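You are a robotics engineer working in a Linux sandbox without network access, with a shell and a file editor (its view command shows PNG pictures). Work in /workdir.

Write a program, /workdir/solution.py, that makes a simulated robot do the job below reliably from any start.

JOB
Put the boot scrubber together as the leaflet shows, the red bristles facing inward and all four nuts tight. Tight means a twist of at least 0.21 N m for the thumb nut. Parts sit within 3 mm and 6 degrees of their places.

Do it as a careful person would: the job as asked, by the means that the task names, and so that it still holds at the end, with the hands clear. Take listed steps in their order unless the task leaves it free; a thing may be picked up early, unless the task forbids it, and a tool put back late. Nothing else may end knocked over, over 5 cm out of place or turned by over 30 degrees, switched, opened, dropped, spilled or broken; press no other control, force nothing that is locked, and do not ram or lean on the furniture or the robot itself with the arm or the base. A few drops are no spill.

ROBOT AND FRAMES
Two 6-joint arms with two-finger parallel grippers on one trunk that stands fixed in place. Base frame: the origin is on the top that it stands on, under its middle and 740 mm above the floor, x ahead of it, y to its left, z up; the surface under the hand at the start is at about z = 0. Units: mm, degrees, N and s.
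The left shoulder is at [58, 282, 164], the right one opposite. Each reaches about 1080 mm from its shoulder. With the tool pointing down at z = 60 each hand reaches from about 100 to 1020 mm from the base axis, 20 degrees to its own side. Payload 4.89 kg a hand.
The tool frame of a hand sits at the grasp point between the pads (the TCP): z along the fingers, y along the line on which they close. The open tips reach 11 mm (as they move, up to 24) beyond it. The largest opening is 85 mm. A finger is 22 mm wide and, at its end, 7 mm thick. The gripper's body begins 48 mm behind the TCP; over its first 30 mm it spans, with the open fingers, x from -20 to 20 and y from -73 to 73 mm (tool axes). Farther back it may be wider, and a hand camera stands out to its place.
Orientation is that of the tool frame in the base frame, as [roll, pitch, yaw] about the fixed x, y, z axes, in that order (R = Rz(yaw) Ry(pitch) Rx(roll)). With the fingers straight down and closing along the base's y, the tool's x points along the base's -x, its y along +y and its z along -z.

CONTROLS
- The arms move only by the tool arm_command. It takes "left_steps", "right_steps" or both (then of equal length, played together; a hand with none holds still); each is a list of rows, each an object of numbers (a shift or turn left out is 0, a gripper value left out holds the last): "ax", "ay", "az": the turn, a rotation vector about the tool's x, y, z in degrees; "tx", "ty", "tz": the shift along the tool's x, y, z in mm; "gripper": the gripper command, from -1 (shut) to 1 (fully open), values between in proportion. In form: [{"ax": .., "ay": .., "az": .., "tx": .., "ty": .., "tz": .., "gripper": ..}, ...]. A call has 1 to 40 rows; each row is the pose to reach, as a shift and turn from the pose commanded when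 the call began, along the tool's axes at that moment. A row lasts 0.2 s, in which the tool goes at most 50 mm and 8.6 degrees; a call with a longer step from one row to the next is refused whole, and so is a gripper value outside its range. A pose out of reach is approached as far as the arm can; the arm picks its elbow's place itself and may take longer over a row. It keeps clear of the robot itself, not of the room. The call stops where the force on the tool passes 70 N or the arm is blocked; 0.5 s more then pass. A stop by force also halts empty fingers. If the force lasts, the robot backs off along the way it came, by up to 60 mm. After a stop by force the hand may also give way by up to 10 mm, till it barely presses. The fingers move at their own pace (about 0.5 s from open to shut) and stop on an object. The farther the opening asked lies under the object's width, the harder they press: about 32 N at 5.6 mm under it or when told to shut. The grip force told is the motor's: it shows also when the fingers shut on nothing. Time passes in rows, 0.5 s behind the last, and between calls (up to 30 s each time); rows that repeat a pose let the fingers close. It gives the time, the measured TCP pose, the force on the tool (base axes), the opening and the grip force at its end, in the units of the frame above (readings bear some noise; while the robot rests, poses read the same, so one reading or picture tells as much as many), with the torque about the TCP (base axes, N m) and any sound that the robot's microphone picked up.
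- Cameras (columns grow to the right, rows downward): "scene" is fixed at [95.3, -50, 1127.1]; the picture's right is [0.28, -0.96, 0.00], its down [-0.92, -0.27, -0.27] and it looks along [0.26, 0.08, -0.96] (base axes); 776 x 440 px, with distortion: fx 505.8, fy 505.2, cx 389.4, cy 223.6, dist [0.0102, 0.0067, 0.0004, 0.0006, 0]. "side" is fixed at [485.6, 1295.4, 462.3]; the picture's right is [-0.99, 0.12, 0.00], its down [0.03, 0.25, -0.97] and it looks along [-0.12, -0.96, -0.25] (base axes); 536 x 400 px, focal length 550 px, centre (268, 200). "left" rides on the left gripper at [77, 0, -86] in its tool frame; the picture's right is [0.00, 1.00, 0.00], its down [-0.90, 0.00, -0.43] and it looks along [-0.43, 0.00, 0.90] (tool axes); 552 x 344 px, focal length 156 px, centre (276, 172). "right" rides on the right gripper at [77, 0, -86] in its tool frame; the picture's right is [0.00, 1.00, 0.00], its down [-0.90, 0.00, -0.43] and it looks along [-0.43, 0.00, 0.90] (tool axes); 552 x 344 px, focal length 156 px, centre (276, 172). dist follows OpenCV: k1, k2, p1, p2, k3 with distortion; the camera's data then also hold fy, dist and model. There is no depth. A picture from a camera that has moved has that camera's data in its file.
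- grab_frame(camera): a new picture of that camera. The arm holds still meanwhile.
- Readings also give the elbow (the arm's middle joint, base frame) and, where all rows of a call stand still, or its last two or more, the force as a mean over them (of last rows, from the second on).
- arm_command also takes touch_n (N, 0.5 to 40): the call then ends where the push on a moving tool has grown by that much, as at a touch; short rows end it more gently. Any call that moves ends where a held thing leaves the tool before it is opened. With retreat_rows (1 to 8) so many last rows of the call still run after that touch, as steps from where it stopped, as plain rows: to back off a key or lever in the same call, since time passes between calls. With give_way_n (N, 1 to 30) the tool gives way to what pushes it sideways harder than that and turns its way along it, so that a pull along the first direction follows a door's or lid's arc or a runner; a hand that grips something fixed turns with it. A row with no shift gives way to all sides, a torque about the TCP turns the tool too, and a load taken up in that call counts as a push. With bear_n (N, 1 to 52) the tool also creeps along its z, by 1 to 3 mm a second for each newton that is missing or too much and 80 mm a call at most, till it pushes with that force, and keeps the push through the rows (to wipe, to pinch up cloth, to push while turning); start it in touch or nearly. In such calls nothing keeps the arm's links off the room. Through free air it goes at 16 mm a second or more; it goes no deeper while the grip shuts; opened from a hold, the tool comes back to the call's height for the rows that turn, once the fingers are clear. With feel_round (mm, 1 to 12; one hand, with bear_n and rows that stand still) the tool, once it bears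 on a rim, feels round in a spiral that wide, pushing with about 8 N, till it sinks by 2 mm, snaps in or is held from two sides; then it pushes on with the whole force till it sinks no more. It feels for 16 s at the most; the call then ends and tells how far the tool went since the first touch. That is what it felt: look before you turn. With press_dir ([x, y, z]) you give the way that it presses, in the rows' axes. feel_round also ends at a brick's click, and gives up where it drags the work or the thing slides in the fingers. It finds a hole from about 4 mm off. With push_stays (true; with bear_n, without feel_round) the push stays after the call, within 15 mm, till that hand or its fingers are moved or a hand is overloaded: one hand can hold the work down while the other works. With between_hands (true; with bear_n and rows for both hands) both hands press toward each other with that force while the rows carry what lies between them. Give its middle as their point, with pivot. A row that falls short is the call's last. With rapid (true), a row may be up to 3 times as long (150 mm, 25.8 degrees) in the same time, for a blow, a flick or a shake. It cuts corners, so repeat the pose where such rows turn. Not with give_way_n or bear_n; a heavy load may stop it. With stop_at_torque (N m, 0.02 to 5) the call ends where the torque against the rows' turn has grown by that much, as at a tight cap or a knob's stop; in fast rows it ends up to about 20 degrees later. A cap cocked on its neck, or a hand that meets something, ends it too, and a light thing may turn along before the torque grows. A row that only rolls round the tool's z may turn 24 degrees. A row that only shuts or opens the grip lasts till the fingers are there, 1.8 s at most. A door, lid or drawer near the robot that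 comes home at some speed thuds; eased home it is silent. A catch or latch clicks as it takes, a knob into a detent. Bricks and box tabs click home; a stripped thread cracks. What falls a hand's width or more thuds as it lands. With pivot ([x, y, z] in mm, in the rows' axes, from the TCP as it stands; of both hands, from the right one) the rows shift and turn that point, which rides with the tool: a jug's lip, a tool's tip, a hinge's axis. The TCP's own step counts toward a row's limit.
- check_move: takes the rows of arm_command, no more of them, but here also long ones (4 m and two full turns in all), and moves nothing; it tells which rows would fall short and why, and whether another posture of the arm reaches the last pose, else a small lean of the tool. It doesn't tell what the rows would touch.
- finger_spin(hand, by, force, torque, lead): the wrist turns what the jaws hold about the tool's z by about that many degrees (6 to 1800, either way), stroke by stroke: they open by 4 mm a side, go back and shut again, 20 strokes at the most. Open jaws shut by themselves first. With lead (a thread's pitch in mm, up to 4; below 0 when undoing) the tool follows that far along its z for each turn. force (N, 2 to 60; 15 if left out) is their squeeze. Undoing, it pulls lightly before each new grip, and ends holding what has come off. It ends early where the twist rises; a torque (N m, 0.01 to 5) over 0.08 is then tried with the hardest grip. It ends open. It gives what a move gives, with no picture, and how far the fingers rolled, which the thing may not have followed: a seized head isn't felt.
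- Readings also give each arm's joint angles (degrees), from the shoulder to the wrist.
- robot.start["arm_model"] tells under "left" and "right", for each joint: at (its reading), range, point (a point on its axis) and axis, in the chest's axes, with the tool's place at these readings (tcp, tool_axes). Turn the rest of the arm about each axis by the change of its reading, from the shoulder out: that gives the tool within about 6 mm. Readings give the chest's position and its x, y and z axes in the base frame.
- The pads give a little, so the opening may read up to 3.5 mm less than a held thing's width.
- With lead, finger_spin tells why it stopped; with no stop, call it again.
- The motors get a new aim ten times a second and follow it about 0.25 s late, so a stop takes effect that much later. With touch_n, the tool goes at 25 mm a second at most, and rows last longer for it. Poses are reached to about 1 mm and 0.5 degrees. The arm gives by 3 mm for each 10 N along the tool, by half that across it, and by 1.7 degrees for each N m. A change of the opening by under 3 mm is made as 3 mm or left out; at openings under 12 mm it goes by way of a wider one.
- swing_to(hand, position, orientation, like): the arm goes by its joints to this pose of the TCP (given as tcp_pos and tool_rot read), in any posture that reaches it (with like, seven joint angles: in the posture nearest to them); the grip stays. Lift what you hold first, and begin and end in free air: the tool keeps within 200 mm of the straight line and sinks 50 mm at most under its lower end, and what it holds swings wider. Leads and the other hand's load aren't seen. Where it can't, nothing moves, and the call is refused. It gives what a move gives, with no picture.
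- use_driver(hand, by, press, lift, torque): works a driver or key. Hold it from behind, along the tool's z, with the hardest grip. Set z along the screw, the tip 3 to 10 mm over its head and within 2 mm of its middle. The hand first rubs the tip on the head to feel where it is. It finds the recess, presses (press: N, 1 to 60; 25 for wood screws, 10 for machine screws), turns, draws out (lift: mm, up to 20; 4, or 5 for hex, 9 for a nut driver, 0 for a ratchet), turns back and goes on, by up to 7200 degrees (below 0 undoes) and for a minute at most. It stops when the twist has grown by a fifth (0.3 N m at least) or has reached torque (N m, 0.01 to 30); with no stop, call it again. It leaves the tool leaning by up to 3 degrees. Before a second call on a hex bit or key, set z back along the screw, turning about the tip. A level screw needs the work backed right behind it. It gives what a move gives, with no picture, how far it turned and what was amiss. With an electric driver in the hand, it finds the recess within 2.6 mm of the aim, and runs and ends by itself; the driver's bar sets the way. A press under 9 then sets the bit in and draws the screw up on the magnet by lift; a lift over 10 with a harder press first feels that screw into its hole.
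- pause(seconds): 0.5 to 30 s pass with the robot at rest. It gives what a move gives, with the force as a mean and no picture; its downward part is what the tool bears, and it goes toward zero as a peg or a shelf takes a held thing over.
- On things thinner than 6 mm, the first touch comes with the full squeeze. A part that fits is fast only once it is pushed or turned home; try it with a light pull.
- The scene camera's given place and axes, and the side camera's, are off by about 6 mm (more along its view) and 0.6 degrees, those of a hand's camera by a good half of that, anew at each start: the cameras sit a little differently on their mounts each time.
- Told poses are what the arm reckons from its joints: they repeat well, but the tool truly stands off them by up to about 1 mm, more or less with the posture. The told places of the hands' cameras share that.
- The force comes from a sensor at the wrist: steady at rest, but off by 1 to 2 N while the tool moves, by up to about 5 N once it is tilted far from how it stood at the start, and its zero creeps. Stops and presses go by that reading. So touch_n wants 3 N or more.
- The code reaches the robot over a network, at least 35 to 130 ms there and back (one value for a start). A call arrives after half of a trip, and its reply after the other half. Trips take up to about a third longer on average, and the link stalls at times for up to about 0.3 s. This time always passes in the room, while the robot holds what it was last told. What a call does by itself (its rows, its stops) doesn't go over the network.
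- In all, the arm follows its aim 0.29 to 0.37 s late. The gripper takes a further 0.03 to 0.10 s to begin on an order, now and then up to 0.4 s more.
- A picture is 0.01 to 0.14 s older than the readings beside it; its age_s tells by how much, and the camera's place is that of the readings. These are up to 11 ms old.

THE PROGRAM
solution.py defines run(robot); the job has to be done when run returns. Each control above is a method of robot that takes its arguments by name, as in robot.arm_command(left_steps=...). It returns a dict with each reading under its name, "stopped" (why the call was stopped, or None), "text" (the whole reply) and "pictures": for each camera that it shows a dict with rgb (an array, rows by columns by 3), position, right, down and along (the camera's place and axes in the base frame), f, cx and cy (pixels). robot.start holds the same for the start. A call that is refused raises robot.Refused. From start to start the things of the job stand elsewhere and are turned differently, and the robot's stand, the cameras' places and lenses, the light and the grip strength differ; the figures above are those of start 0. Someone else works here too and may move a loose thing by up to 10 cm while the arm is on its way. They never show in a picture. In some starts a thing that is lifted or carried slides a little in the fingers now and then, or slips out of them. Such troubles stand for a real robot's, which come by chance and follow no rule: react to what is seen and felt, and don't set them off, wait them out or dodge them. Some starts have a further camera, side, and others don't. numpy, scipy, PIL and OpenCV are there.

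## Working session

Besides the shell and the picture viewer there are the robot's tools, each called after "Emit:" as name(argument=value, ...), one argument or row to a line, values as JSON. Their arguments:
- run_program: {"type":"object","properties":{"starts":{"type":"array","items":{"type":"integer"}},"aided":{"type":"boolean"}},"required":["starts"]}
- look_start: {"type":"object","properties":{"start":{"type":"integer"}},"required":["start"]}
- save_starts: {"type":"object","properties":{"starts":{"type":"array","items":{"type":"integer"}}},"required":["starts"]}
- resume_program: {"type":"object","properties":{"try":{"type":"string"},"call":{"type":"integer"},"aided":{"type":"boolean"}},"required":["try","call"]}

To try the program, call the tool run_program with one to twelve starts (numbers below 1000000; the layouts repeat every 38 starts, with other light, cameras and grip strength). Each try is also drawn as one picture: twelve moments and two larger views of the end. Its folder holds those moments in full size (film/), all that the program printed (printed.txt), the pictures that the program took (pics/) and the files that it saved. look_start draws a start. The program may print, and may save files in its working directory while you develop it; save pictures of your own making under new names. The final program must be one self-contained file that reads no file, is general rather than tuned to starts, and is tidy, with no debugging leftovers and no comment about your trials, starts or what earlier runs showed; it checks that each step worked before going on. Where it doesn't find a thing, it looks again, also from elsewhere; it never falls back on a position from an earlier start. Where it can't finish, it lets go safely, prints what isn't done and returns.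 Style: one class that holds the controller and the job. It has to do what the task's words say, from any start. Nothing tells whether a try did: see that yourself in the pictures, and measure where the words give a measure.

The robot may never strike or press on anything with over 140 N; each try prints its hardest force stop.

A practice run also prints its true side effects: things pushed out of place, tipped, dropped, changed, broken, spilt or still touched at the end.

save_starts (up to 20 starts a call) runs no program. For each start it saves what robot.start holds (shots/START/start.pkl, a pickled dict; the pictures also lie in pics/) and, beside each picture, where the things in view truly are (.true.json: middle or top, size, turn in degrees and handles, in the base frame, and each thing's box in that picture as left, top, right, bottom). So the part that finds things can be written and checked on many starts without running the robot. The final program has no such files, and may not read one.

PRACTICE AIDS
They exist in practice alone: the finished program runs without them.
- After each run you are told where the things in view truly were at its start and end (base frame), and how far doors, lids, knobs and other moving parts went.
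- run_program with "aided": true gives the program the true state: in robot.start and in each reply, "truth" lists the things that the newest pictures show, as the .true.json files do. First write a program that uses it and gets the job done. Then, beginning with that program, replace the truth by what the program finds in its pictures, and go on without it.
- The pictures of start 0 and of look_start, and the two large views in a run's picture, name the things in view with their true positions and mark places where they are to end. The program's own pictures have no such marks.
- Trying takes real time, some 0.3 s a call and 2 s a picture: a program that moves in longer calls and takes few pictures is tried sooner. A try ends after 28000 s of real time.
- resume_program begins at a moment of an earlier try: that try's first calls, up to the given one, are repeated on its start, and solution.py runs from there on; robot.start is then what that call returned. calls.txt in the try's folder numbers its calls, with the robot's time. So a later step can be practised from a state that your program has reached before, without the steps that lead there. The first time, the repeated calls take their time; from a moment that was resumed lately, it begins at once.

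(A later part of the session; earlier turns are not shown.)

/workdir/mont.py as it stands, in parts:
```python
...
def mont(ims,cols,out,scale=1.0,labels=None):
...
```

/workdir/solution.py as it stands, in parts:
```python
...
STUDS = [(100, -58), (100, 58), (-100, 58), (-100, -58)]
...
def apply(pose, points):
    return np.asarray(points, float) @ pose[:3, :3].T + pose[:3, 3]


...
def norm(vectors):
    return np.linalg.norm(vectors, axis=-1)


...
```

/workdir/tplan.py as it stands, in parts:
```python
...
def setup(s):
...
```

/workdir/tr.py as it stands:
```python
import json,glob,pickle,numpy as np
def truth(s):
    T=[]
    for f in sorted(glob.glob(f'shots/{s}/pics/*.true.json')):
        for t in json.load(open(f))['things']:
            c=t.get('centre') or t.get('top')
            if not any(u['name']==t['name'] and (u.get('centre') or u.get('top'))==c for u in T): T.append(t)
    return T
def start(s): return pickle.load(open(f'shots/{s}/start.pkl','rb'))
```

```bash
cd /workdir; for s in 38 39 40 41 42 43 44 45 46 47 48 49; do echo "== $s  $(grep -m1 'held shut' runs/009_start$s/dev.txt | awk '{print $NF}')"; grep -v -E '^[0-9]+ (held|grasp|seat) ' runs/009_start$s/dev.txt | cut -c1-170; done
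```

```text
== 38  24.5
15 MOVED sole brush [181. 128.  45.] [156. 177.   0.]
15 APPROACH FAILED
27 NONE sole brush
37 HIGH spacer sleeve 2.1 [-1.2, 1.0, 0.6]
37 : [[1.0, 0.0, 0.0], [0.0, 1.0, 0.0], [0.0, 0.0, 1.0]]
stopped in row 3 (left hand): it sank and bears again, or is held from two sides; the commanded pose is now the measured one
37 after feel [-0.8  0.   2.3 -0.3  0.4  0.1]
43 HIGH spacer sleeve 2.3 [-0.3, 0.1, 0.9]
43 : [[1.0, 0.0, 0.0], [0.0, 1.0, 0.0], [0.0, 0.0, 1.0]]
stopped in row 3 (left hand): it sank and bears again, or is held from two sides; the commanded pose is now the measured one
43 after feel [-1.   0.7  2.1  0.  -0.1  0.1]
55 HIGH spacer sleeve 2.2 [-0.8, 0.5, 1.0]
55 : [[1.0, 0.0001, 0.0], [-0.0001, 1.0, 0.0], [0.0, 0.0, 1.0]]
stopped in row 3 (left hand): it sank and bears again, or is held from two sides; the commanded pose is now the measured one
55 after feel [-0.7 -0.4  2.   0.5  0.2  0.1]
61 HIGH side brush 11.5 [1.5, -0.6, -1.3]
61 : [[1.0, 0.0, 0.0001], [0.0, 1.0, 0.0], [-0.0001, 0.0, 1.0]]
61 after feel [-0.7 -1.4 -2.3 -0.3 -0.1  0.2]
62 SLID down side brush [-0.2 -0.4 -2.3] tilt 0 [62.0, 98.0] w 54.0 24.8
63 SHORT None [-3.7  0.3 -2.  -0.8 -0.1  0.2] [ 330.  -200.   130.    98.5    0.     0. ]
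67 HIGH side brush 31.7 [-0.2, -0.5, -1.1]
67 : [[1.0, 0.0, 0.0], [0.0, 1.0, 0.0], [0.0, 0.0, 1.0]]
stopped in row 3 (right hand): it sank and bears again, or is held from two sides; the commanded pose is now the measured one
67 after feel [-0.9 -0.8 -1.7  0.2  0.4  0.3]
73 HIGH thumb nut 8.0 [0.2, -0.7, -0.3]
73 : [[1.0, 0.0, 0.0], [0.0, 1.0, 0.0], [0.0, 0.0, 1.0]]
stopped in row 3 (right hand): it sank and bears again, or is held from two sides; the commanded pose is now the measured one
73 after feel [-0.6 -0.4  8.8 -0.4  0.4  0. ]
89 SLID shut thumb nut [ 0.6 -0.9  1.5] tilt 0 [0.0, 19.0] w 32.8 25.1
90 SLID lifted thumb nut [0.5 0.1 2.4] tilt 0 [69.0, 88.0] w 32.8 24.4
91 SLID aside thumb nut [ 0.6 -0.2  2.1] tilt 0 [62.0, 81.0] w 32.8 25.0
== 39  43.8
65 HIGH spacer sleeve 2.0 [0.4, -0.5, 0.2]
65 : [[1.0, 0.0001, 0.0], [-0.0001, 1.0, 0.0], [0.0, 0.0, 1.0]]
stopped in row 3 (left hand): it sank and bears again, or is held from two sides; the commanded pose is now the measured one
65 after feel [-0.8 -0.6  2.1 -0.1 -0.2 -0.1]
67 SHORT None [-3.6 -0.2  1.9  0.3 -0.1  0.3] [330. 620. 300. -60.   0.   0.]
71 HIGH side brush 52.6 [0.3, -0.5, -1.6]
71 : [[1.0, 0.0, 0.0], [0.0, 1.0, 0.0], [0.0, 0.0, 1.0]]
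stopped in row 3 (right hand): it sank and bears again, or is held from two sides; the commanded pose is now the measured one
71 after feel [ 1.5  0.2  0.5 -0.1  0.2  0.1]
77 SLID over side brush [-1.  -0.1  3.1] tilt 0 [126.0, 162.0] w 54.0 43.0
78 SLID down side brush [-0.5 -0.6  2.9] tilt 0 [62.0, 98.0] w 54.0 43.8
== 40  42.1
23 TEXT ['the left upper arm leant on something, up to 7 N']
23 TEXT ['the left upper arm leant on something, up to 8 N']
24 SLID aside sole brush [-7.8 -0.9 15.6] tilt 24 [20.0, 114.0] w 36.4 43.1
29 HIGH sole brush 6.4 [0.1, 0.7, -0.6]
29 : [[1.0, 0.0, 0.0], [0.0, 1.0, 0.0], [0.0, 0.0, 1.0]]
stopped in row 3 (left hand): it sank and bears again, or is held from two sides; the commanded pose is now the measured one
29 after feel [-1.3  0.9 -0.3  0.  -0.1 -0.7]
35 SLID aside sole brush [-1.3  0.7  2.1] tilt 2 [57.0, 107.0] w 36.0 42.4
52 HIGH spacer sleeve 2.1 [-0.8, 0.4, 0.8]
52 : [[1.0, 0.0, 0.0], [0.0, 1.0, 0.0], [0.0, 0.0, 1.0]]
stopped in row 3 (left hand): it sank and bears again, or is held from two sides; the commanded pose is now the measured one
52 after feel [-0.9 -0.1  2.  -0.4  0.3  0.5]
58 HIGH spacer sleeve 2.3 [-1.7, 0.5, 0.2]
58 : [[1.0, 0.0, 0.0001], [0.0, 1.0, 0.0], [-0.0001, 0.0, 1.0]]
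58 after feel [-1.2  0.4  2.  -0.7  0.3  1.2]
64 SLID over spacer sleeve [ 1.4  0.6 -1.2] tilt 1 [129.0, 176.0] w 20.4 42.9
64 HIGH spacer sleeve 3.4 [-1.1, -0.1, 0.0]
64 : [[1.0, -0.0001, 0.0], [0.0001, 1.0, 0.0], [0.0, 0.0, 1.0]]
stopped in row 3 (left hand): it sank and bears again, or is held from two sides; the commanded pose is now the measured one
64 after feel [-0.1 -0.3  3.5  0.3 -0.2  0.7]
65 SLID down spacer sleeve [ 2.   0.4 -0.7] tilt 1 [18.0, 65.0] w 20.4 42.8
68 SLID shut spacer sleeve [-1.5  0.1  2.3] tilt 0 [0.0, 46.0] w 20.4 42.6
69 SLID lifted spacer sleeve [-1.3 -0.1  3. ] tilt 0 [61.0, 108.0] w 20.4 42.6
70 SLID aside spacer sleeve [-1.6  0.   2.6] tilt 0 [59.0, 105.0] w 20.4 42.9
75 HIGH spacer sleeve 2.1 [0.1, 0.1, 0.1]
75 : [[1.0, 0.0, 0.0001], [0.0, 1.0, 0.0001], [-0.0001, -0.0001, 1.0]]
75 after feel [-0.7  0.6  2.3  4.2 -0.   0. ]
81 SLID over side brush [ 0.4 -0.2 12.4] tilt 0 [116.0, 153.0] w 54.0 42.8
82 SLID down side brush [ 0.3 -0.6 11.8] tilt 0 [62.0, 98.0] w 54.0 42.5
86 SHORT stopped in row 4 (right hand): the held thing left the tool; the commanded pose is now the measured one [ -26.6 -151.3   -0.4    3.5   -0.1    0.2] [430.  278.9 
86 TEXT ['heard: thud']
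86 TRAVEL FAILED side brush
87 SLID over side brush [ 11.   20.9 102.7] tilt 2 [61.0, 99.0] w 0.0 31.2
96 SLID shut thumb nut [-61.5  73.   -0.3] tilt 0 [0.0, 19.0] w 0.0 35.1
97 SLID lifted thumb nut [-61.3  73.1  69.6] tilt 0 [0.0, 19.0] w 51.2 0.1
98 MOVED thumb nut [169.  66.  19.] [99.  1.  0.]
101 HIGH thumb nut 6.8 [-1.1, 0.2, -0.9]
101 : [[1.0, 0.0, 0.0], [0.0, 1.0, 0.0], [0.0, 0.0, 1.0]]
stopped in row 3 (right hand): it sank and bears again, or is held from two sides; the commanded pose is now the measured one
101 after feel [-0.8 -0.4  7.2 -0.4 -0.1 -0.4]
107 HIGH thumb nut 4.3 [-1.2, -0.2, 0.6]
107 : [[1.0, 0.0, 0.0], [0.0, 1.0, 0.0], [0.0, 0.0, 1.0]]
stopped in row 3 (right hand): it sank and bears again, or is held from two sides; the commanded pose is now the measured one
107 after feel [ 0.9 -0.1  7.1  0.1 -0.  -0.3]
113 SLID over thumb nut [0.9 0.2 1.8] tilt 0 [127.0, 146.0] w 32.0 42.6
117 SLID shut thumb nut [-1.6 -0.3  1.3] tilt 1 [0.0, 19.0] w 32.8 42.8
118 SLID lifted thumb nut [-1.7  0.2  1.5] tilt 1 [70.0, 90.0] w 32.8 42.8
119 SLID over thumb nut [-0.9  0.   1.9] tilt 0 [127.0, 146.0] w 32.4 40.8
119 HIGH thumb nut 7.0 [-0.6, -0.7, 0.2]
119 : [[1.0, 0.0, 0.0], [0.0, 1.0, 0.0], [0.0, 0.0, 1.0]]
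stopped in row 3 (right hand): it sank and bears again, or is held from two sides; the commanded pose is now the measured one
119 after feel [-0.2  0.2  7.2 -0.2 -0.3  0.1]
120 SLID down thumb nut [-0.9  0.1  1.6] tilt 0 [105.0, 124.0] w 32.4 40.8
== 41  24.6
0 guess leaflet
18 SLID over sole brush [ 0.3 -0.3  4.8] tilt 0 [35.0, 81.0] w 36.0 24.4
19 SLID down sole brush [-0.2 -0.6  4.4] tilt 0 [16.0, 61.0] w 36.0 24.3
35 HIGH sole brush 6.0 [0.3, -0.5, -0.6]
35 : [[1.0, 0.0, 0.0], [0.0, 1.0, 0.0], [0.0, 0.0, 1.0]]
stopped in row 3 (left hand): it sank and bears again, or is held from two sides; the commanded pose is now the measured one
35 after feel [-0.8  0.4 -1.1 -0.3  0.5  0.1]
36 SLID down sole brush [ 0.8 -0.3 -1.6] tilt 0 [16.0, 61.0] w 36.0 24.4
47 HIGH spacer sleeve 52.5 [0.2, -0.7, -0.6]
47 : [[1.0, 0.0, 0.0], [0.0, 1.0, 0.0], [0.0, 0.0, 1.0]]
stopped in row 3 (left hand): it sank and bears again, or is held from two sides; the commanded pose is now the measured one
47 after feel [-0.5 -1.7  1.5 -0.5 -0.3 -0.3]
53 HIGH spacer sleeve 96.6 [0.2, 0.4, -0.2]
53 : [[1.0, 0.0, 0.0], [0.0, 1.0, 0.0], [0.0, 0.0, 1.0]]
53 after feel [0.7 0.3 1.5 0.3 0.1 0.1]
83 HIGH thumb nut 8.1 [1.0, -0.8, -0.2]
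83 : [[1.0, 0.0, 0.0], [0.0, 1.0, 0.0], [0.0, 0.0, 1.0]]
stopped in row 3 (right hand): it sank and bears again, or is held from two sides; the commanded pose is now the measured one
83 after feel [ 0.3 -1.3  7.6  0.2 -0.1 -0.2]
91 SHORT None [  7.8 116.2   3.5   8.   -0.   -0.1] [ 248.6 -523.1  160.    86.     0.     0. ]
91 SHORT None [ -1.6 117.9  60.7  23.   -0.1  -0.1] [ 258. -525.  103.   71.    0.    0.]
91 SHORT None [ -9.8 121.2  60.7  37.5  -0.1  -0.1] [ 266.7 -529.3  103.    56.     0.     0. ]
91 SHORT None [ 5.5 75.2 60.7  7.5 -0.1 -0.1] [ 251.4 -483.2  103.    86.     0.     0. ]
91 SHORT None [-17.5 126.2  59.5  52.   -0.1  -0.1] [ 273.9 -535.7  103.    41.     0.     0. ]
91 SHORT None [-22.7 133.8   2.5  66.5  -0.1  -0.1] [ 279.3 -543.8  160.    26.     0.     0. ]
91 NOVIEW thumb nut [ 246. -560.   19.]
104 SLID shut thumb nut [ 21.7 -48.3  12.5] tilt 0 [0.0, 19.0] w 0.0 19.8
105 SLID lifted thumb nut [ 16.3 -48.8  81. ] tilt 0 [0.0, 19.0] w 51.1 0.0
106 MOVED thumb nut [ 194. -420.   19.] [ 181. -473.    0.]
114 SLID over thumb nut [-0.  -0.5 -3.2] tilt 0 [133.0, 152.0] w 31.7 23.7
114 HIGH thumb nut 7.3 [0.5, 0.2, -0.2]
114 : [[1.0, 0.0001, 0.0], [-0.0001, 1.0, 0.0], [0.0, 0.0, 1.0]]
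stopped in row 3 (right hand): it sank and bears again, or is held from two sides; the commanded pose is now the measured one
114 after feel [-0.3 -1.1  7.3  0.2 -0.2 -0.1]
115 SLID down thumb nut [-0.2  0.3 -3.4] tilt 0 [105.0, 124.0] w 31.7 23.8
== 42  22.7
10 SHORT None [ 80.3 117.   41.1  29.   -0.1   0.1] [ 107.7 -222.4  148.  -170.     0.     0. ]
10 SHORT None [81.2 97.  41.  44.  -0.   0.2] [ 106.8 -202.3  148.  -185.     0.     0. ]
10 SHORT None [ 74.4 136.2  40.9  14.   -0.    0.2] [ 113.7 -241.5  148.  -155.     0.     0. ]
10 SHORT None [77.  77.4 40.9 59.  -0.   0.2] [ 111.1 -182.7  148.  -200.     0.     0. ]
10 SHORT None [ 63.6 153.2  40.9  -1.   -0.    0.2] [ 124.5 -258.5  148.  -140.     0.     0. ]
10 SHORT None [ 48.8 166.8  40.9 -16.   -0.    0.2] [ 139.3 -272.1  148.  -125.     0.     0. ]
10 NO STUD VIEW
10 SHORT None [-111.2  179.9   40.6  -51.    -0.     0.2] [ 299.5 -286.   148.   -90.     0.     0. ]
10 SHORT None [-91.3 177.3  40.7 -36.   -0.    0.2] [ 279.6 -283.4  148.  -105.     0.     0. ]
10 SHORT None [-26.4  37.1   7.9 -13.7  -0.   -0.2] [ 319.4 -283.4  148.   -75.     0.     0. ]
10 SHORT None [31.  28.   7.8 30.7 -0.  -0.2] [ 261.  -275.7  148.  -120.     0.     0. ]
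10 SHORT None [-46.   28.    7.8 -29.3  -0.   -0.2] [ 338.  -275.7  148.   -60.     0.     0. ]
10 SHORT None [-61.9  15.7   7.8 -44.3  -0.   -0.2] [ 353.9 -263.4  148.   -45.     0.     0. ]
10 NO STUD VIEW
16 SLID over sole brush [ 2.1  0.1 -0.3] tilt 0 [39.0, 84.0] w 36.0 22.5
16 HIGH sole brush 7.7 [-0.8, -0.4, -1.3]
16 : [[1.0, 0.0, 0.0], [0.0, 1.0, 0.0], [0.0, 0.0, 1.0]]
stopped in row 3 (left hand): it sank and bears again, or is held from two sides; the commanded pose is now the measured one
16 after feel [-1.5 -0.3  0.3  0.2 -0.6 -0.6]
17 SLID down sole brush [ 1.7 -0.8 -0.5] tilt 1 [16.0, 61.0] w 36.0 22.6
19 MOVED sole brush [312. 347.  45.] [361. 321.   0.]
21 SHORT None [4.7 7.8 1.2 1.2 0.4 0.6] [ 183.5 -109.   195.    90.     0.     0. ]
21 TRAVEL FAILED sole brush
22 SLID over sole brush [-1.1  0.   1.7] tilt 1 [160.0, 206.0] w 36.0 22.4
22 HIGH sole brush 4.5 [-0.9, 0.1, -1.0]
22 : [[1.0, 0.0, 0.0], [0.0, 1.0, 0.0], [0.0, 0.0, 1.0]]
stopped in row 3 (left hand): it sank and bears again, or is held from two sides; the commanded pose is now the measured one
22 after feel [-0.8  0.  -1.7 -1.  -0.1 -0.4]
24 SHORT None [ 3.7 -0.1 -0.2 -0.7  0.1 -0. ] [165.4 217.5 160.  -44.    0.    0. ]
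38 SHORT None [27.9 24.1 -0.8  1.3  0.1  0.3] [ 135.5 -109.   195.    90.     0.     0. ]
38 TRAVEL FAILED mud plate
39 SLID over mud plate [ 0.2 -0.7  6.2] tilt 0 [139.0, 192.0] w 4.8 21.4
40 SLID down mud plate [ 0.4 -0.7  6.8] tilt 0 [16.0, 68.0] w 4.8 20.9
41 SHORT None [ 0.3  0.6 -7.1  0.1 -0.2 -0.4] [ 134.8 -108.9  160.    90.     0.     0. ]
44 SHORT None [17.7 95.   0.3  0.5  0.4 -0. ] [ 183.5 -209.   195.    90.     0.     0. ]
44 TRAVEL FAILED spacer sleeve
45 HIGH spacer sleeve 128.7 [0.2, 0.2, -0.1]
45 : [[1.0, 0.0, 0.0], [0.0, 1.0, 0.0], [0.0, 0.0, 1.0]]
45 after feel [17.6 93.2 45.2  0.5  0.3 -0. ]
46 SHORT None [-0.2  0.4 -5.4  0.   0.  -0. ] [ 200.8 -115.8  199.2   90.5    0.3   -0.1]
49 SLID shut spacer sleeve [-0.5  0.  -2.4] tilt 0 [0.0, 46.0] w 22.0 22.4
50 SLID lifted spacer sleeve [-0.5  0.5 -2.4] tilt 0 [70.0, 116.0] w 22.0 22.9
51 SLID over spacer sleeve [-1.  -0.1 -2. ] tilt 0 [131.0, 178.0] w 22.0 22.8
51 HIGH spacer sleeve 4.0 [-0.4, -0.6, 1.1]
51 : [[1.0, 0.0, 0.0], [0.0, 1.0, 0.0], [0.0, 0.0, 1.0]]
51 after feel [-0.6  2.9  4.  -0.6 -1.3 -0.4]
52 SLID down spacer sleeve [ 0.4 -0.  -2. ] tilt 0 [20.0, 66.0] w 20.4 22.9
57 HIGH spacer sleeve 2.3 [-0.6, -0.1, 1.3]
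57 : [[1.0, 0.0, 0.0], [0.0, 1.0, 0.0], [0.0, 0.0, 1.0]]
stopped in row 3 (left hand): it sank and bears again, or is held from two sides; the commanded pose is now the measured one
57 after feel [-0.7  1.   2.1 -0.1  0.1 -0.2]
61 SHORT stopped in row 2 (left hand): the held thing left the tool; the commanded pose is now the measured one [-0.3  0.6  0.2  0.  -0.1  0.2] [271. 230. 118.  92.   0. 
62 SLID lifted spacer sleeve [ 8.1 36.6 83.3] tilt 90 [-4.0, 24.0] w 0.0 18.5
63 MOVED spacer sleeve [271. 230.  46.] [234. 221.  -4.]
64 SLID shut spacer sleeve [0.2 3.8 9.1] tilt 90 [-4.0, 24.0] w 0.0 16.1
65 SLID lifted spacer sleeve [-0.2  3.1 79.4] tilt 90 [-4.0, 25.0] w 0.0 15.4
65 NONE spacer sleeve
98 SLID aside thumb nut [-3.3 -0.2 -0. ] tilt 4 [60.0, 81.0] w 32.0 22.9
== 43  38.6
16 SHORT stopped in row 2 (left hand): the held thing left the tool; the commanded pose is now the measured one [-0.3 -0.4 -0.2  0.1 -0.1  0.1] [318. 533. 104.  89.   0. 
17 SLID lifted sole brush [ 2.4 -5.5 69.3] tilt 0 [0.0, 45.0] w 0.0 31.8
39 SLID over mud plate [0.2 0.4 6.3] tilt 0 [45.0, 97.0] w 4.7 36.6
39 HIGH mud plate 16.7 [0.2, 0.6, -2.0]
39 : [[1.0, 0.0, 0.0], [0.0, 1.0, 0.0], [0.0, 0.0, 1.0]]
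stopped in row 3 (left hand): it sank and bears again, or is held from two sides; the commanded pose is now the measured one
39 after feel [-0.2  1.3 -0.  -0.4  0.1 -0.1]
40 SLID down mud plate [-0.4  0.2  6.3] tilt 0 [16.0, 68.0] w 4.7 37.1
44 SLID lifted spacer sleeve [ 1.4  0.4 11. ] tilt 0 [59.0, 105.0] w 22.1 38.5
45 SLID over spacer sleeve [ 1.  -0.2 11.5] tilt 0 [118.0, 164.0] w 22.1 38.5
46 SLID down spacer sleeve [ 1.3  0.3 11.2] tilt 0 [16.0, 62.0] w 22.1 38.9
51 HIGH spacer sleeve 2.1 [0.3, -0.2, 1.5]
51 : [[1.0, 0.0, 0.0], [0.0, 1.0, 0.0], [0.0, 0.0, 1.0]]
stopped in row 3 (left hand): it sank and bears again, or is held from two sides; the commanded pose is now the measured one
51 after feel [-1.2  0.8  2.4 -0.2 -0.4 -0.4]
56 SLID lifted spacer sleeve [-0.1  0.1  8.8] tilt 1 [61.0, 107.0] w 22.1 38.7
57 SLID over spacer sleeve [0.  0.5 9.2] tilt 1 [120.0, 167.0] w 22.1 38.9
58 SLID down spacer sleeve [0.6 0.3 8.8] tilt 0 [16.0, 62.0] w 22.1 38.9
61 SLID shut spacer sleeve [1.6 0.1 1.2] tilt 0 [0.0, 46.0] w 20.3 38.4
62 SLID lifted spacer sleeve [ 2.1 -0.   1.2] tilt 0 [66.0, 112.0] w 20.3 39.1
68 HIGH spacer sleeve 95.6 [-0.7, 1.2, -0.7]
68 : [[1.0, 0.0, 0.0], [0.0, 1.0, 0.0], [0.0, 0.0, 1.0]]
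68 after feel [-0.1  1.5  2.1  0.1 -0.5  0.2]
74 HIGH side brush 52.1 [-0.4, 0.1, -1.6]
74 : [[1.0, 0.0, 0.0], [0.0, 1.0, 0.0], [0.0, 0.0, 1.0]]
stopped in row 3 (right hand): it sank and bears again, or is held from two sides; the commanded pose is now the measured one
74 after feel [-0.9  0.2 -0.6 -0.1 -0.5  0. ]
< truncated lines 223-512 >
...left hand): the arm was blocked (upper arm on something outside); the commanded pose is now the measured one [ -82.9 -190.3   -0.1   68.7   -0.
16 TEXT ['the left upper arm leant on something, up to 54 N', 'hardest press of base, trunk or arm so far: 149 N']
16 TEXT ['the left upper arm leant on something, up to 14 N', 'hardest press of base, trunk or arm so far: 149 N']
16 TEXT ['hardest press of base, trunk or arm so far: 149 N']
17 TEXT ['hardest press of base, trunk or arm so far: 149 N']
17 TEXT ['hardest press of base, trunk or arm so far: 149 N']
17 TEXT ['hardest press of base, trunk or arm so far: 149 N']
18 TEXT ['hardest press of base, trunk or arm so far: 149 N']
19 TEXT ['hardest press of base, trunk or arm so far: 149 N']
19 TEXT ['hardest press of base, trunk or arm so far: 149 N']
19 TEXT ['hardest press of base, trunk or arm so far: 149 N']
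20 TEXT ['hardest press of base, trunk or arm so far: 149 N']
21 TEXT ['hardest press of base, trunk or arm so far: 149 N']
22 TEXT ['hardest press of base, trunk or arm so far: 149 N']
22 TEXT ['hardest press of base, trunk or arm so far: 149 N']
22 TEXT ['the left upper arm leant on something, up to 10 N', 'hardest press of base, trunk or arm so far: 149 N']
23 TEXT ['the left upper arm leant on something, up to 13 N', 'hardest press of base, trunk or arm so far: 149 N']
23 TEXT ['hardest press of base, trunk or arm so far: 149 N']
23 TEXT ['hardest press of base, trunk or arm so far: 149 N']
24 TEXT ['hardest press of base, trunk or arm so far: 149 N']
25 SLID lifted sole brush [-0.9 -0.7  1.4] tilt 0 [66.0, 111.0] w 36.0 30.1
25 TEXT ['hardest press of base, trunk or arm so far: 149 N']
25 TEXT ['hardest press of base, trunk or arm so far: 149 N']
25 TEXT ['hardest press of base, trunk or arm so far: 149 N']
26 TEXT ['hardest press of base, trunk or arm so far: 149 N']
26 TEXT ['hardest press of base, trunk or arm so far: 149 N']
26 TEXT ['hardest press of base, trunk or arm so far: 149 N']
27 TEXT ['hardest press of base, trunk or arm so far: 149 N']
28 TEXT ['hardest press of base, trunk or arm so far: 149 N']
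28 TEXT ['hardest press of base, trunk or arm so far: 149 N']
28 TEXT ['hardest press of base, trunk or arm so far: 149 N']
29 TEXT ['hardest press of base, trunk or arm so far: 149 N']
30 TEXT ['hardest press of base, trunk or arm so far: 149 N']
30 TEXT ['hardest press of base, trunk or arm so far: 149 N']
30 TEXT ['hardest press of base, trunk or arm so far: 149 N']
31 SLID over sole brush [ 0.5 -0.3  6.5] tilt 0 [33.0, 78.0] w 36.0 30.3
31 TEXT ['hardest press of base, trunk or arm so far: 149 N']
31 TEXT ['hardest press of base, trunk or arm so far: 149 N']
32 SLID down sole brush [0.2 0.1 6.3] tilt 0 [16.0, 61.0] w 36.0 30.4
32 TEXT ['hardest press of base, trunk or arm so far: 149 N']
33 TEXT ['hardest press of base, trunk or arm so far: 149 N']
33 TEXT ['hardest press of base, trunk or arm so far: 149 N']
33 TEXT ['hardest press of base, trunk or arm so far: 149 N']
34 TEXT ['hardest press of base, trunk or arm so far: 149 N']
34 TEXT ['hardest press of base, trunk or arm so far: 149 N']
34 TEXT ['hardest press of base, trunk or arm so far: 149 N']
35 TEXT ['hardest press of base, trunk or arm so far: 149 N']
36 TEXT ['hardest press of base, trunk or arm so far: 149 N']
36 TEXT ['hardest press of base, trunk or arm so far: 149 N']
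36 TEXT ['hardest press of base, trunk or arm so far: 149 N']
37 TEXT ['hardest press of base, trunk or arm so far: 149 N']
37 HIGH mud plate 16.9 [-0.7, 0.1, -2.6]
37 : [[1.0, -0.0001, 0.0], [0.0001, 1.0, 0.0], [0.0, 0.0, 1.0]]
hardest press of base, trunk or arm so far: 149 N
stops so far: 52
stopped in row 3 (left hand): it sank and bears again, or is held from two sides; the commanded pose is now the measured one
37 TEXT ['hardest press of base, trunk or arm so far: 149 N']
37 after feel [-0.5 -0.2  0.5  0.1  0.7  0.1]
38 TEXT ['hardest press of base, trunk or arm so far: 149 N']
39 TEXT ['hardest press of base, trunk or arm so far: 149 N']
39 TEXT ['hardest press of base, trunk or arm so far: 149 N']
39 SHORT stopped in row 4 (left hand): the arm was blocked (upper arm on something outside); the commanded pose is now the measured one [ -69.5 -106.2    1.2   -0.5    0.
39 TEXT ['the left upper arm leant on something, up to 43 N', 'hardest press of base, trunk or arm so far: 149 N']
39 SHORT stopped in row 2 (left hand): the arm was blocked; the commanded pose is now the measured one [ -57.2 -104.5   69.3   13.9   -0.     0.1] [ 478.   581.2   90.  -
39 TEXT ['the left upper arm leant on something, up to 136 N', 'hardest press of base, trunk or arm so far: 149 N']
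39 SHORT stopped in row 2 (left hand): the arm was blocked (upper arm on something outside); the commanded pose is now the measured one [ -75.6 -101.5   69.5  -16.1    0.
39 TEXT ['the left upper arm leant on something, up to 119 N', 'hardest press of base, trunk or arm so far: 149 N']
39 SHORT stopped in row 2 (left hand): the arm was blocked; the commanded pose is now the measured one [-77.6 -94.5   0.3 -28.4   0.2   0.1] [506.3 580.5 159.5 -69.    0.
39 TEXT ['the left upper arm leant on something, up to 69 N', 'hardest press of base, trunk or arm so far: 149 N']
39 SHORT stopped in row 2 (left hand): the arm was blocked (upper arm on something outside); the commanded pose is now the measured one [-50.4 -51.1  67.5   1.7   0.2   0
39 TEXT ['the left upper arm leant on something, up to 117 N', 'hardest press of base, trunk or arm so far: 149 N']
39 SHORT stopped in row 2 (left hand): the arm was blocked (upper arm on something outside); the commanded pose is now the measured one [-81.5 -95.   66.2 -41.9   0.3   0
39 TEXT ['the left upper arm leant on something, up to 91 N', 'hardest press of base, trunk or arm so far: 149 N']
39 NOVIEW spacer sleeve [493. 615.  46.]
40 SHORT stopped in row 2 (left hand): the arm was blocked (upper arm on something outside); the commanded pose is now the measured one [ -58.4 -120.2    1.2    1.7    0.
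40 TEXT ['the left upper arm leant on something, up to 60 N', 'hardest press of base, trunk or arm so far: 149 N']
40 APPROACH FAILED
40 SHORT stopped in row 2 (left hand): the arm was blocked (upper arm on something outside); the commanded pose is now the measured one [ -57.8 -120.5   34.1    1.6    0.
40 TEXT ['the left upper arm leant on something, up to 79 N', 'hardest press of base, trunk or arm so far: 149 N']
40 SHORT stopped in row 3 (left hand): the arm was blocked (upper arm on something outside); the commanded pose is now the measured one [-46.3 -72.7  58.1   1.6   0.5  -0
40 TEXT ['the left upper arm leant on something, up to 91 N', 'hardest press of base, trunk or arm so far: 149 N']
40 SHORT stopped in row 2 (left hand): the arm was blocked (upper arm on something outside); the commanded pose is now the measured one [-36.7 -75.   57.7  16.4   0.5  -0
40 TEXT ['the left upper arm leant on something, up to 52 N', 'hardest press of base, trunk or arm so far: 149 N']
40 SHORT stopped in row 2 (left hand): the arm was blocked (upper arm on something outside); the commanded pose is now the measured one [-49.1 -64.5  51.3 -12.2   0.7  -0
40 TEXT ['the left upper arm leant on something, up to 102 N', 'hardest press of base, trunk or arm so far: 149 N']
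40 SHORT stopped in row 2 (left hand): the arm was blocked (upper arm on something outside); the commanded pose is now the measured one [-53.9 -61.8  47.5 -25.    0.7  -0
40 TEXT ['the left upper arm leant on something, up to 75 N', 'hardest press of base, trunk or arm so far: 149 N']
40 SHORT stopped in row 2 (left hand): the arm was blocked (upper arm on something outside); the commanded pose is now the measured one [-25.4 -18.4  43.4   4.3   0.6  -0
40 TEXT ['the left upper arm leant on something, up to 41 N', 'hardest press of base, trunk or arm so far: 149 N']
40 SHORT stopped in row 3 (left hand): the arm was blocked (upper arm on something outside); the commanded pose is now the measured one [-52.3 -56.7  38.3 -35.8   0.7  -0
40 TEXT ['the left upper arm leant on something, up to 63 N', 'hardest press of base, trunk or arm so far: 149 N']
40 NOVIEW spacer sleeve [493. 615.  46.]
41 SHORT stopped in row 3 (left hand): the arm was blocked (upper arm on something outside); the commanded pose is now the measured one [-25.4 -73.3   5.   -4.6   0.7  -0
41 TEXT ['the left upper arm leant on something, up to 61 N', 'hardest press of base, trunk or arm so far: 149 N']
41 APPROACH FAILED
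41 SHORT stopped in row 2 (left hand): the arm was blocked; the commanded pose is now the measured one [-18.3 -53.    3.5  -3.5   0.7  -0.3] [493. 615. 123. -84.   0.   0
41 TEXT ['the left upper arm leant on something, up to 54 N', 'hardest press of base, trunk or arm so far: 149 N']
41 SHORT stopped in row 2 (left hand): the arm was blocked; the commanded pose is now the measured one [-3.8 -2.4  5.6 -0.5  0.3 -0.4] [496.9 578.2  90.  -84.    0.    0.
41 TEXT ['the left upper arm leant on something, up to 26 N', 'hardest press of base, trunk or arm so far: 149 N']
41 TEXT ['the left upper arm leant on something, up to 17 N', 'hardest press of base, trunk or arm so far: 149 N']
42 TEXT ['the left upper arm leant on something, up to 16 N', 'hardest press of base, trunk or arm so far: 149 N']
42 TEXT ['hardest press of base, trunk or arm so far: 149 N']
42 TEXT ['hardest press of base, trunk or arm so far: 149 N']
43 TEXT ['hardest press of base, trunk or arm so far: 149 N']
44 TEXT ['hardest press of base, trunk or arm so far: 149 N']
44 TEXT ['hardest press of base, trunk or arm so far: 149 N']
44 TEXT ['hardest press of base, trunk or arm so far: 149 N']
45 TEXT ['hardest press of base, trunk or arm so far: 149 N']
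45 HIGH spacer sleeve 2.2 [-0.6, 1.3, 2.0]
45 : [[1.0, 0.0, 0.0], [0.0, 1.0, 0.0], [0.0, 0.0, 1.0]]
hardest press of base, trunk or arm so far: 149 N
stops so far: 69
stopped in row 3 (left hand): it sank and bears again, or is held from two sides; the commanded pose is now the measured one
45 TEXT ['hardest press of base, trunk or arm so far: 149 N']
45 after feel [-0.4 -0.6  2.3 -0.4  0.1  0.2]
46 TEXT ['hardest press of base, trunk or arm so far: 149 N']
47 TEXT ['hardest press of base, trunk or arm so far: 149 N']
47 TEXT ['hardest press of base, trunk or arm so far: 149 N']
48 TEXT ['hardest press of base, trunk or arm so far: 149 N']
48 TEXT ['hardest press of base, trunk or arm so far: 149 N']
48 TEXT ['hardest press of base, trunk or arm so far: 149 N']
49 TEXT ['hardest press of base, trunk or arm so far: 149 N']
50 TEXT ['hardest press of base, trunk or arm so far: 149 N']
50 TEXT ['hardest press of base, trunk or arm so far: 149 N']
50 TEXT ['hardest press of base, trunk or arm so far: 149 N']
51 TEXT ['hardest press of base, trunk or arm so far: 149 N']
51 HIGH spacer sleeve 2.1 [-0.3, 0.8, 1.9]
51 : [[1.0, 0.0, 0.0], [0.0, 1.0, 0.0], [0.0, 0.0, 1.0]]
hardest press of base, trunk or arm so far: 149 N
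stops so far: 69
stopped in row 3 (left hand): it sank and bears again, or is held from two sides; the commanded pose is now the measured one
51 TEXT ['hardest press of base, trunk or arm so far: 149 N']
51 after feel [-0.4  0.8  2.1  0.2 -0.   0. ]
52 TEXT ['hardest press of base, trunk or arm so far: 149 N']
53 TEXT ['hardest press of base, trunk or arm so far: 149 N']
53 TEXT ['hardest press of base, trunk or arm so far: 149 N']
54 TEXT ['hardest press of base, trunk or arm so far: 149 N']
54 TEXT ['hardest press of base, trunk or arm so far: 149 N']
54 TEXT ['hardest press of base, trunk or arm so far: 149 N']
55 TEXT ['hardest press of base, trunk or arm so far: 149 N']
56 TEXT ['hardest press of base, trunk or arm so far: 149 N']
56 TEXT ['hardest press of base, trunk or arm so far: 149 N']
56 TEXT ['hardest press of base, trunk or arm so far: 149 N']
57 TEXT ['hardest press of base, trunk or arm so far: 149 N']
57 HIGH spacer sleeve 97.1 [-1.7, 0.9, -0.1]
57 : [[1.0, 0.0, 0.0], [0.0, 1.0, 0.0], [0.0, 0.0, 1.0]]
hardest press of base, trunk or arm so far: 149 N
stops so far: 69
57 TEXT ['hardest press of base, trunk or arm so far: 149 N']
57 after feel [-0.2 -0.2  2.2  0.2 -0.3  0.1]
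58 TEXT ['hardest press of base, trunk or arm so far: 149 N']
59 TEXT ['hardest press of base, trunk or arm so far: 149 N']
59 TEXT ['hardest press of base, trunk or arm so far: 149 N']
60 TEXT ['hardest press of base, trunk or arm so far: 149 N']
60 TEXT ['hardest press of base, trunk or arm so far: 149 N']
60 TEXT ['hardest press of base, trunk or arm so far: 149 N']
61 TEXT ['hardest press of base, trunk or arm so far: 149 N']
62 CRASH Traceback (most recent call last):
  File "solution.py", line 531, in run
    try: Dev(robot).run()
         ~~~~~~~~~~~~~~^^
  File "solution.py", line 510, in run
    for seat in spec.seats: self.fit(kind,seat)
                            ~~~~~~~~^^^^^^^^^^^
  File "solution.py", line 480, in fit
    S=self.seat_states(hand,kind,seat,L.held)[0]; over=raised(S,spec.entry+15-seat[2])
      ~~~~~~~~~~~~~~~~~~~~~~~~~~~~~~~~~~~~~~~^^^
IndexError: list index out of range

== 49  26.8
18 HIGH sole brush 6.9 [-0.3, 0.0, -0.7]
18 : [[1.0, 0.0, 0.0], [0.0, 1.0, 0.0], [0.0, 0.0, 1.0]]
stopped in row 3 (left hand): it sank and bears again, or is held from two sides; the commanded pose is now the measured one
18 after feel [-1.2 -0.3 -0.1 -0.1 -0.1 -0.3]
29 SLID lifted sole brush [-1.7 -0.2  1. ] tilt 0 [62.0, 107.0] w 36.1 26.7
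29 TEXT ['the left upper arm leant on something, up to 8 N']
29 TEXT ['the left upper arm leant on something, up to 6 N']
30 SLID aside sole brush [-5.1  0.1  7. ] tilt 9 [45.0, 110.0] w 36.1 26.2
47 HIGH spacer sleeve 95.5 [-0.2, 0.1, -0.5]
47 : [[1.0, 0.0, 0.0], [0.0, 1.0, 0.0], [0.0, 0.0, 1.0]]
47 after feel [-0.3  0.   1.9 -0.1 -0.   0. ]
53 HIGH spacer sleeve 2.1 [0.0, 0.6, 1.0]
53 : [[1.0, 0.0, 0.0], [0.0, 1.0, 0.0], [0.0, 0.0, 1.0]]
stopped in row 3 (left hand): it sank and bears again, or is held from two sides; the commanded pose is now the measured one
53 after feel [-1.4  0.4  2.1 -0.5 -0.3 -0.2]
58 SLID lifted spacer sleeve [-0.2 -0.5  1.9] tilt 1 [70.0, 116.0] w 22.0 26.8
59 HIGH spacer sleeve 2.0 [-0.1, -0.1, 0.7]
59 : [[1.0, 0.0, 0.0], [0.0, 1.0, 0.0], [0.0, 0.0, 1.0]]
stopped in row 3 (left hand): it sank and bears again, or is held from two sides; the commanded pose is now the measured one
59 after feel [-1.4 -0.7  2.   0.3 -0.1  0.1]
64 SLID lifted spacer sleeve [2.1 0.2 0.1] tilt 0 [70.0, 116.0] w 20.5 26.2
65 HIGH spacer sleeve 95.5 [-0.1, 0.2, -0.6]
65 : [[1.0, 0.0, 0.0], [0.0, 1.0, 0.0], [0.0, 0.0, 1.0]]
65 after feel [0.3 0.7 2.1 0.2 0.1 0.3]
82 SLID lifted thumb nut [-1.7 -0.5  0.6] tilt 0 [70.0, 89.0] w 32.7 26.8
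83 HIGH thumb nut 7.9 [-0.1, -0.6, 1.3]
83 : [[1.0, 0.0, 0.0], [0.0, 1.0, 0.0], [0.0, 0.0, 1.0]]
stopped in row 3 (right hand): it sank and bears again, or is held from two sides; the commanded pose is now the measured one
83 after feel [-1.1 -1.   8.3  0.1 -0.1 -0.1]
```

```bash
cd /workdir && cat > ev.py <<'E'
import sys,re
for s in sys.argv[2:]:
    print('==',s); last=None; n=0
    for l in open(f'runs/{sys.argv[1]}_start{s}/dev.txt'):
        o=None
        if 'SLID' in l:
            v=[float(x) for x in re.search(r'\[(.*?)\]',l).group(1).split()]
            if max(map(abs,v))>3.5 and ' down ' not in l: o=l
        elif re.search('MOVED|LOST|NO[A-Z ]|FAILED|GONE|thud',l): o=l
        elif 'SHORT' in l: o=l.replace('the commanded pose is now the measured one','').replace('stopped in row','')
        elif 'leant' in l: o=l.split("',")[0]
        if o:
            k=o.split()[:2]
            if k!=last and n<22: print(' '.join(o.split())[:150]); n+=1
            last=k
E
python ev.py 009 44 45 46 47; grep -v 'TEXT \[.hardest' runs/009_start48/dev.txt | head -8 | cut -c1-250; head -5 runs/009_start38/dev.txt
```

```text
== 44
== 45
24 SLID over sole brush [ 0.6 -0.1 11. ] tilt 0 [28.0, 73.0] w 32.0 25.5
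51 SHORT 2 (left hand): the held thing left the tool; [ 1.6 -0.4 -0.2 -0.2 0.2 0.1] [476. 397. 118. -99. 0. 0.]
52 SLID lifted spacer sleeve [ -9.3 -37.7 82.8] tilt 90 [-4.0, 25.0] w 0.0 18.1
59 MOVED spacer sleeve [476. 397. 46.] [439. 393. -4.]
60 SLID shut spacer sleeve [-0.5 -0.2 10. ] tilt 90 [-4.0, 25.0] w 0.0 20.2
61 SLID lifted spacer sleeve [-0.5 -0.3 80.4] tilt 90 [-4.0, 25.0] w 0.0 20.6
72 NONE spacer sleeve
72 SHORT None [-4.1 -1.7 -0.7 0.6 0.1 -0. ] [330. 620. 300. -60. 0. 0.]
100 SLID over thumb nut [ 0.2 1. -4.2] tilt 0 [135.0, 154.0] w 31.7 25.9
== 46
28 SHORT 2 (left hand): the held thing left the tool; [-0.1 -0.6 0.3 -0.1 -0.2 0.1] [323.9 427.1 104. 3. 0. 0. ]
29 SLID lifted sole brush [ 2.5 0.5 70. ] tilt 0 [0.0, 45.0] w 0.0 22.0
48 SHORT 2 (left hand): the held thing left the tool; [ 0.1 0.1 -0.6 0.1 -0.1 0. ] [470. 178. 118. 90. 0. 0.]
49 SLID lifted spacer sleeve [-24.2 37.1 82.4] tilt 90 [-4.0, 25.0] w 0.0 20.6
68 MOVED spacer sleeve [470. 178. 46.] [433. 202. -4.]
69 SLID shut spacer sleeve [ 0.3 -0.3 9.6] tilt 90 [-4.0, 24.0] w 0.0 20.2
70 SLID lifted spacer sleeve [ 0.5 -0.8 79.3] tilt 90 [-4.0, 25.0] w 0.0 21.6
70 NONE spacer sleeve
83 SHORT 2 (right hand): the held thing left the tool; [-1.5 -0.1 -0.1 0. -0.1 0.1] [ 393. -527. 100. 105. 0. 0.]
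84 SLID lifted side brush [-0. -4.8 69.9] tilt 0 [0.0, 36.0] w 0.0 19.4
88 SLID over side brush [0.7 0.5 6.5] tilt 0 [122.0, 158.0] w 54.0 26.5
== 47
16 SHORT 2 (left hand): the held thing left the tool; [-0.1 0. 0.1 -0.1 0.1 -0.2] [514. 394. 104. 12. 0. 0.]
17 SLID lifted sole brush [-5.7 27.7 73.5] tilt 96 [-1.0, 39.0] w 0.0 31.1
29 NONE sole brush
63 SHORT None [ -2.5 -36.7 -2.2 -1. 0.1 0. ] [252. 436.3 180. 13. 0. 0. ]
63 NOVIEW spacer sleeve [177. 419. 46.]
0 SHORT stopped in row 7 (left hand): the arm was blocked (upper arm on something outside); the commanded pose is now the measured one [ 181.9 -192.4  -15.1   33.6    0.5   -0.2] [330. 620. 300. -60.   0.   0.]
0 TEXT ['the left upper arm leant on something, up to 154 N', 'hardest press of base, trunk or arm so far: 97 N']
0 TEXT ['the left upper arm leant on something, up to 27 N', 'hardest press of base, trunk or arm so far: 97 N']
1 SHORT stopped in row 2 (left hand): the arm was blocked (upper arm on something outside); the commanded pose is now the measured one [ 181.1 -191.5  -15.    33.4    0.4   -0.2] [330. 620. 300. -60.   0.   0.]
1 TEXT ['the left upper arm leant on something, up to 46 N', 'hardest press of base, trunk or arm so far: 97 N']
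1 TEXT ['the left upper arm leant on something, up to 28 N', 'hardest press of base, trunk or arm so far: 97 N']
2 SHORT stopped in row 2 (left hand): the arm was blocked (upper arm on something outside); the commanded pose is now the measured one [ 177.9 -188.6  -14.3   32.8    0.5   -0.1] [330. 620. 300. -60.   0.   0.]
2 TEXT ['the left upper arm leant on something, up to 94 N', 'hardest press of base, trunk or arm so far: 97 N']
15 MOVED sole brush [181. 128.  45.] [156. 177.   0.]
15 grasp sole brush [156. 177.  34.  73.   0.   0.] 54.0 True 49.5
15 APPROACH FAILED
16 grasp sole brush [636. 327.  34. -25.   0.   0.] 54.0 True 61.0
17 held shut sole brush [-0.2 -0.3 -0.9] tilt 0 [0.0, 45.0] w 35.9 24.5
```

```bash
cd /workdir && python - <<'E'
exec(open('tplan.py').read().split("if __name__")[0])
for s,ks in ((42,(10,38,44)),(41,(91,)),(47,(63,))):
    L=[l.split() for l in open(f'runs/009_start{s}/calls.txt')]
    g=[l[0] for l in L if l[3]=='grab_frame']
    print(s,[(k,g[k],g[k+1]) for k in ks])
o=[]
for s in range(38):
    j=setup(s); P=apply(j.base,[[x,y,0] for x,y in STUDS])[:,:2]
    o.append((round(min(norm(P-[60,420]).min(),norm(P-[60,-420]).min())),s))
print(sorted(o)[:12])
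E
cat runs/007_start1/solution.py 2>/dev/null | head -5; ls runs/007_start1; head -c 1500 t5.py
```

```text
42 [(10, '24', '38'), (38, '138', '141'), (44, '159', '162')]
41 [(91, '310', '317')]
47 [(63, '212', '215')]
[(193, 10), (244, 4), (270, 35), (284, 34), (286, 5), (297, 26), (317, 32), (324, 3), (334, 37), (337, 2), (355, 15), (358, 7)]
import numpy as np, cv2, pickle, time
from scipy.spatial.transform import Rotation as Rot
def down(psi,pitch=0):
    return Rot.from_euler('z',psi,degrees=True).as_matrix()@Rot.from_euler('y',-pitch,degrees=True).as_matrix()@np.diag([-1.,1,-1])
class C:
calls.txt
checks.pkl
film
film.png
pics
printed.txt
solution.py
exec(open('lib0.py').read())
import glob
from scipy.optimize import least_squares
np.set_printoptions(suppress=True,linewidth=200,precision=0)
D=sum([pickle.load(open(f,'rb')) for f in glob.glob('runs/00[67]*/checks.pkl')],[])
import re,collections
print(collections.Counter(re.sub(r';.*','',t) for *_,t in D).most_common(6))
D=[d for d in D if 'every' in d[3] or re.match(r"left hand would fall short: row [34] \(row [34]: the arm would meet the robot's body",d[3])]
p=np.array([d[0] for d in D]);R=np.array([down(d[1],d[2]) for d in D]);ok=np.array(['every' in d[3] for d in D]);print(len(D),ok.mean())
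UP=np.array([0,0,1.]);S=np.array([60,420,164.])
x,y,z=R.transpose(2,0,1); w=p-242*z; d=w-S; hd=np.arctan2(d[:,1],d[:,0])+np.arcsin(134/np.hypot(d[:,0],d[:,1]))
f=np.c_[np.cos(hd),np.sin(hd),0*hd]; l=np.cross(f,UP); a6=np.cross(l,z); a6/=np.linalg.norm(a6,axis=1)[:,None]; w2=w-100*a6
u,v=((w2-S)*f).sum(1),w2[:,2]-164; q4=np.arccos((u*u+v*v-425**2-392**2)/(2*425*392)); q2=np.arctan2(u,v)-np.arctan2(392*np.sin(q4),425+392*np.cos(q4))
ua=np.sin(q2)[:,None]*f+np.cos(q2)[:,None]*UP; el=S+425*ua
print('max ok elbow',np.sort(np.degrees(q4[ok]))[-8:].round(1).tolist())
P=dict(foot_r=65,foot_top=20,sh_r=62,sh_l=165,up_r=55,base_r=75,base_z=10,cl_r=50,cl_z=60,cl_x=0,po_x=-110,po_r=30,po_x2=-110,ar_z=95,ar_x=20,ar_r=25,
 w1_r=45,w1_l=-20,w2_r=45,w3_r=45,w3_z=20,body_r=40,kn_r=22,kn_y=45,kn_z=60,tip_r=12,tip_y=28,tip_z=10,cam_r=20,cam_x=83,cam_z=98,el_r=55,el_l=140,mid_y=40,mid_r=15)
K=list(P); 
```

View /workdir/runs/009_start42/film.png

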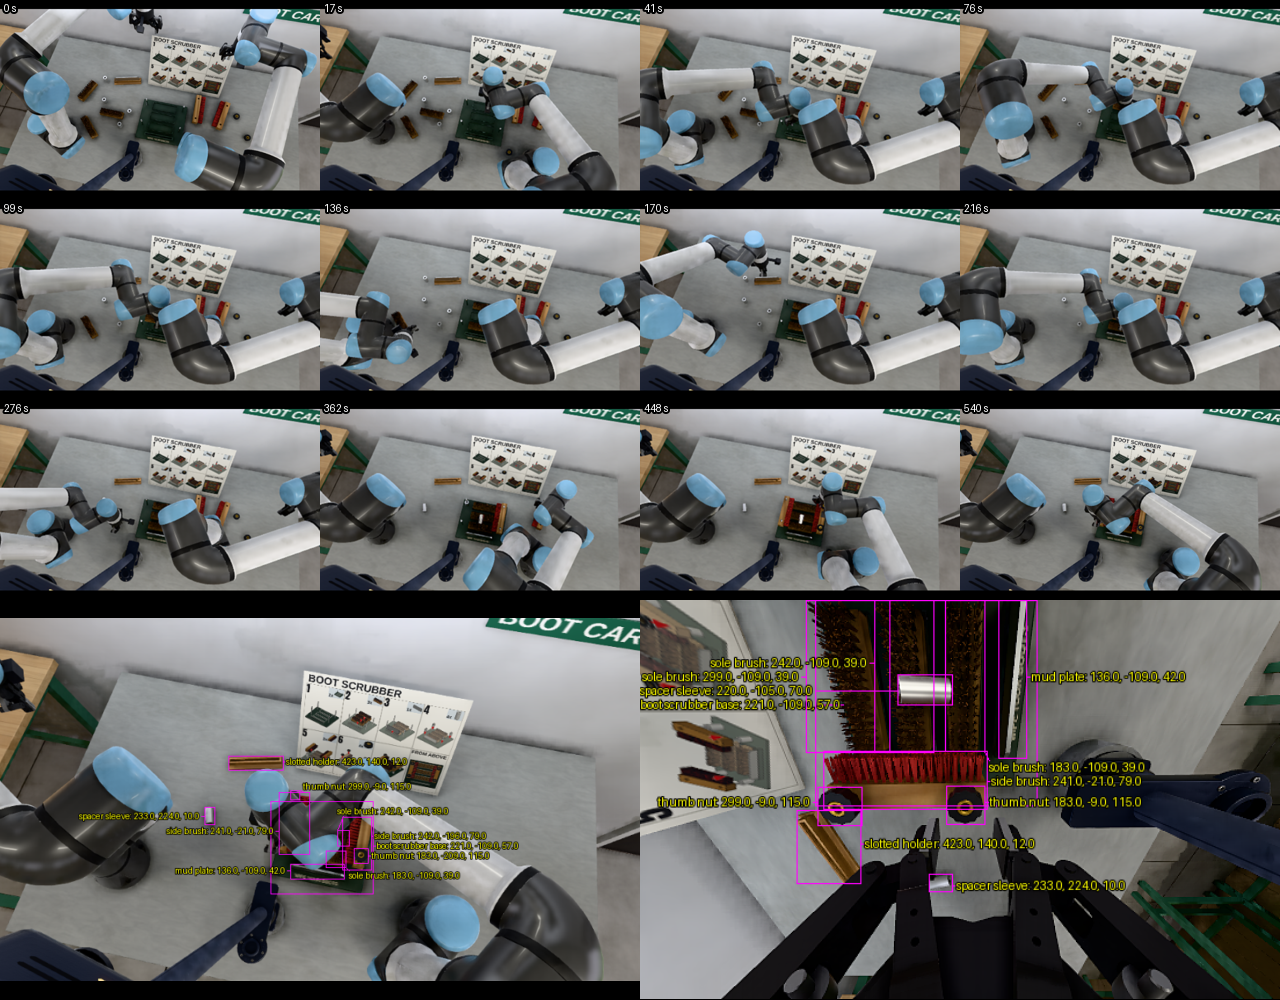

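```bash
cd /workdir && python - <<'E'
from tr import *; from mont import mont
f=sorted((start(s)['pictures']['scene']['f'],s) for s in range(38))[:6]
ims=[f'shots/{s}/pics/'+[x for x in __import__('os').listdir(f'shots/{s}/pics') if x.endswith(c+'.png')][0] for c,l in (('scene',f[:3]),('side',f)) for _,s in l]
mont(ims,3,'v/a.png',0.65)
E
```

```text
(no output)
```

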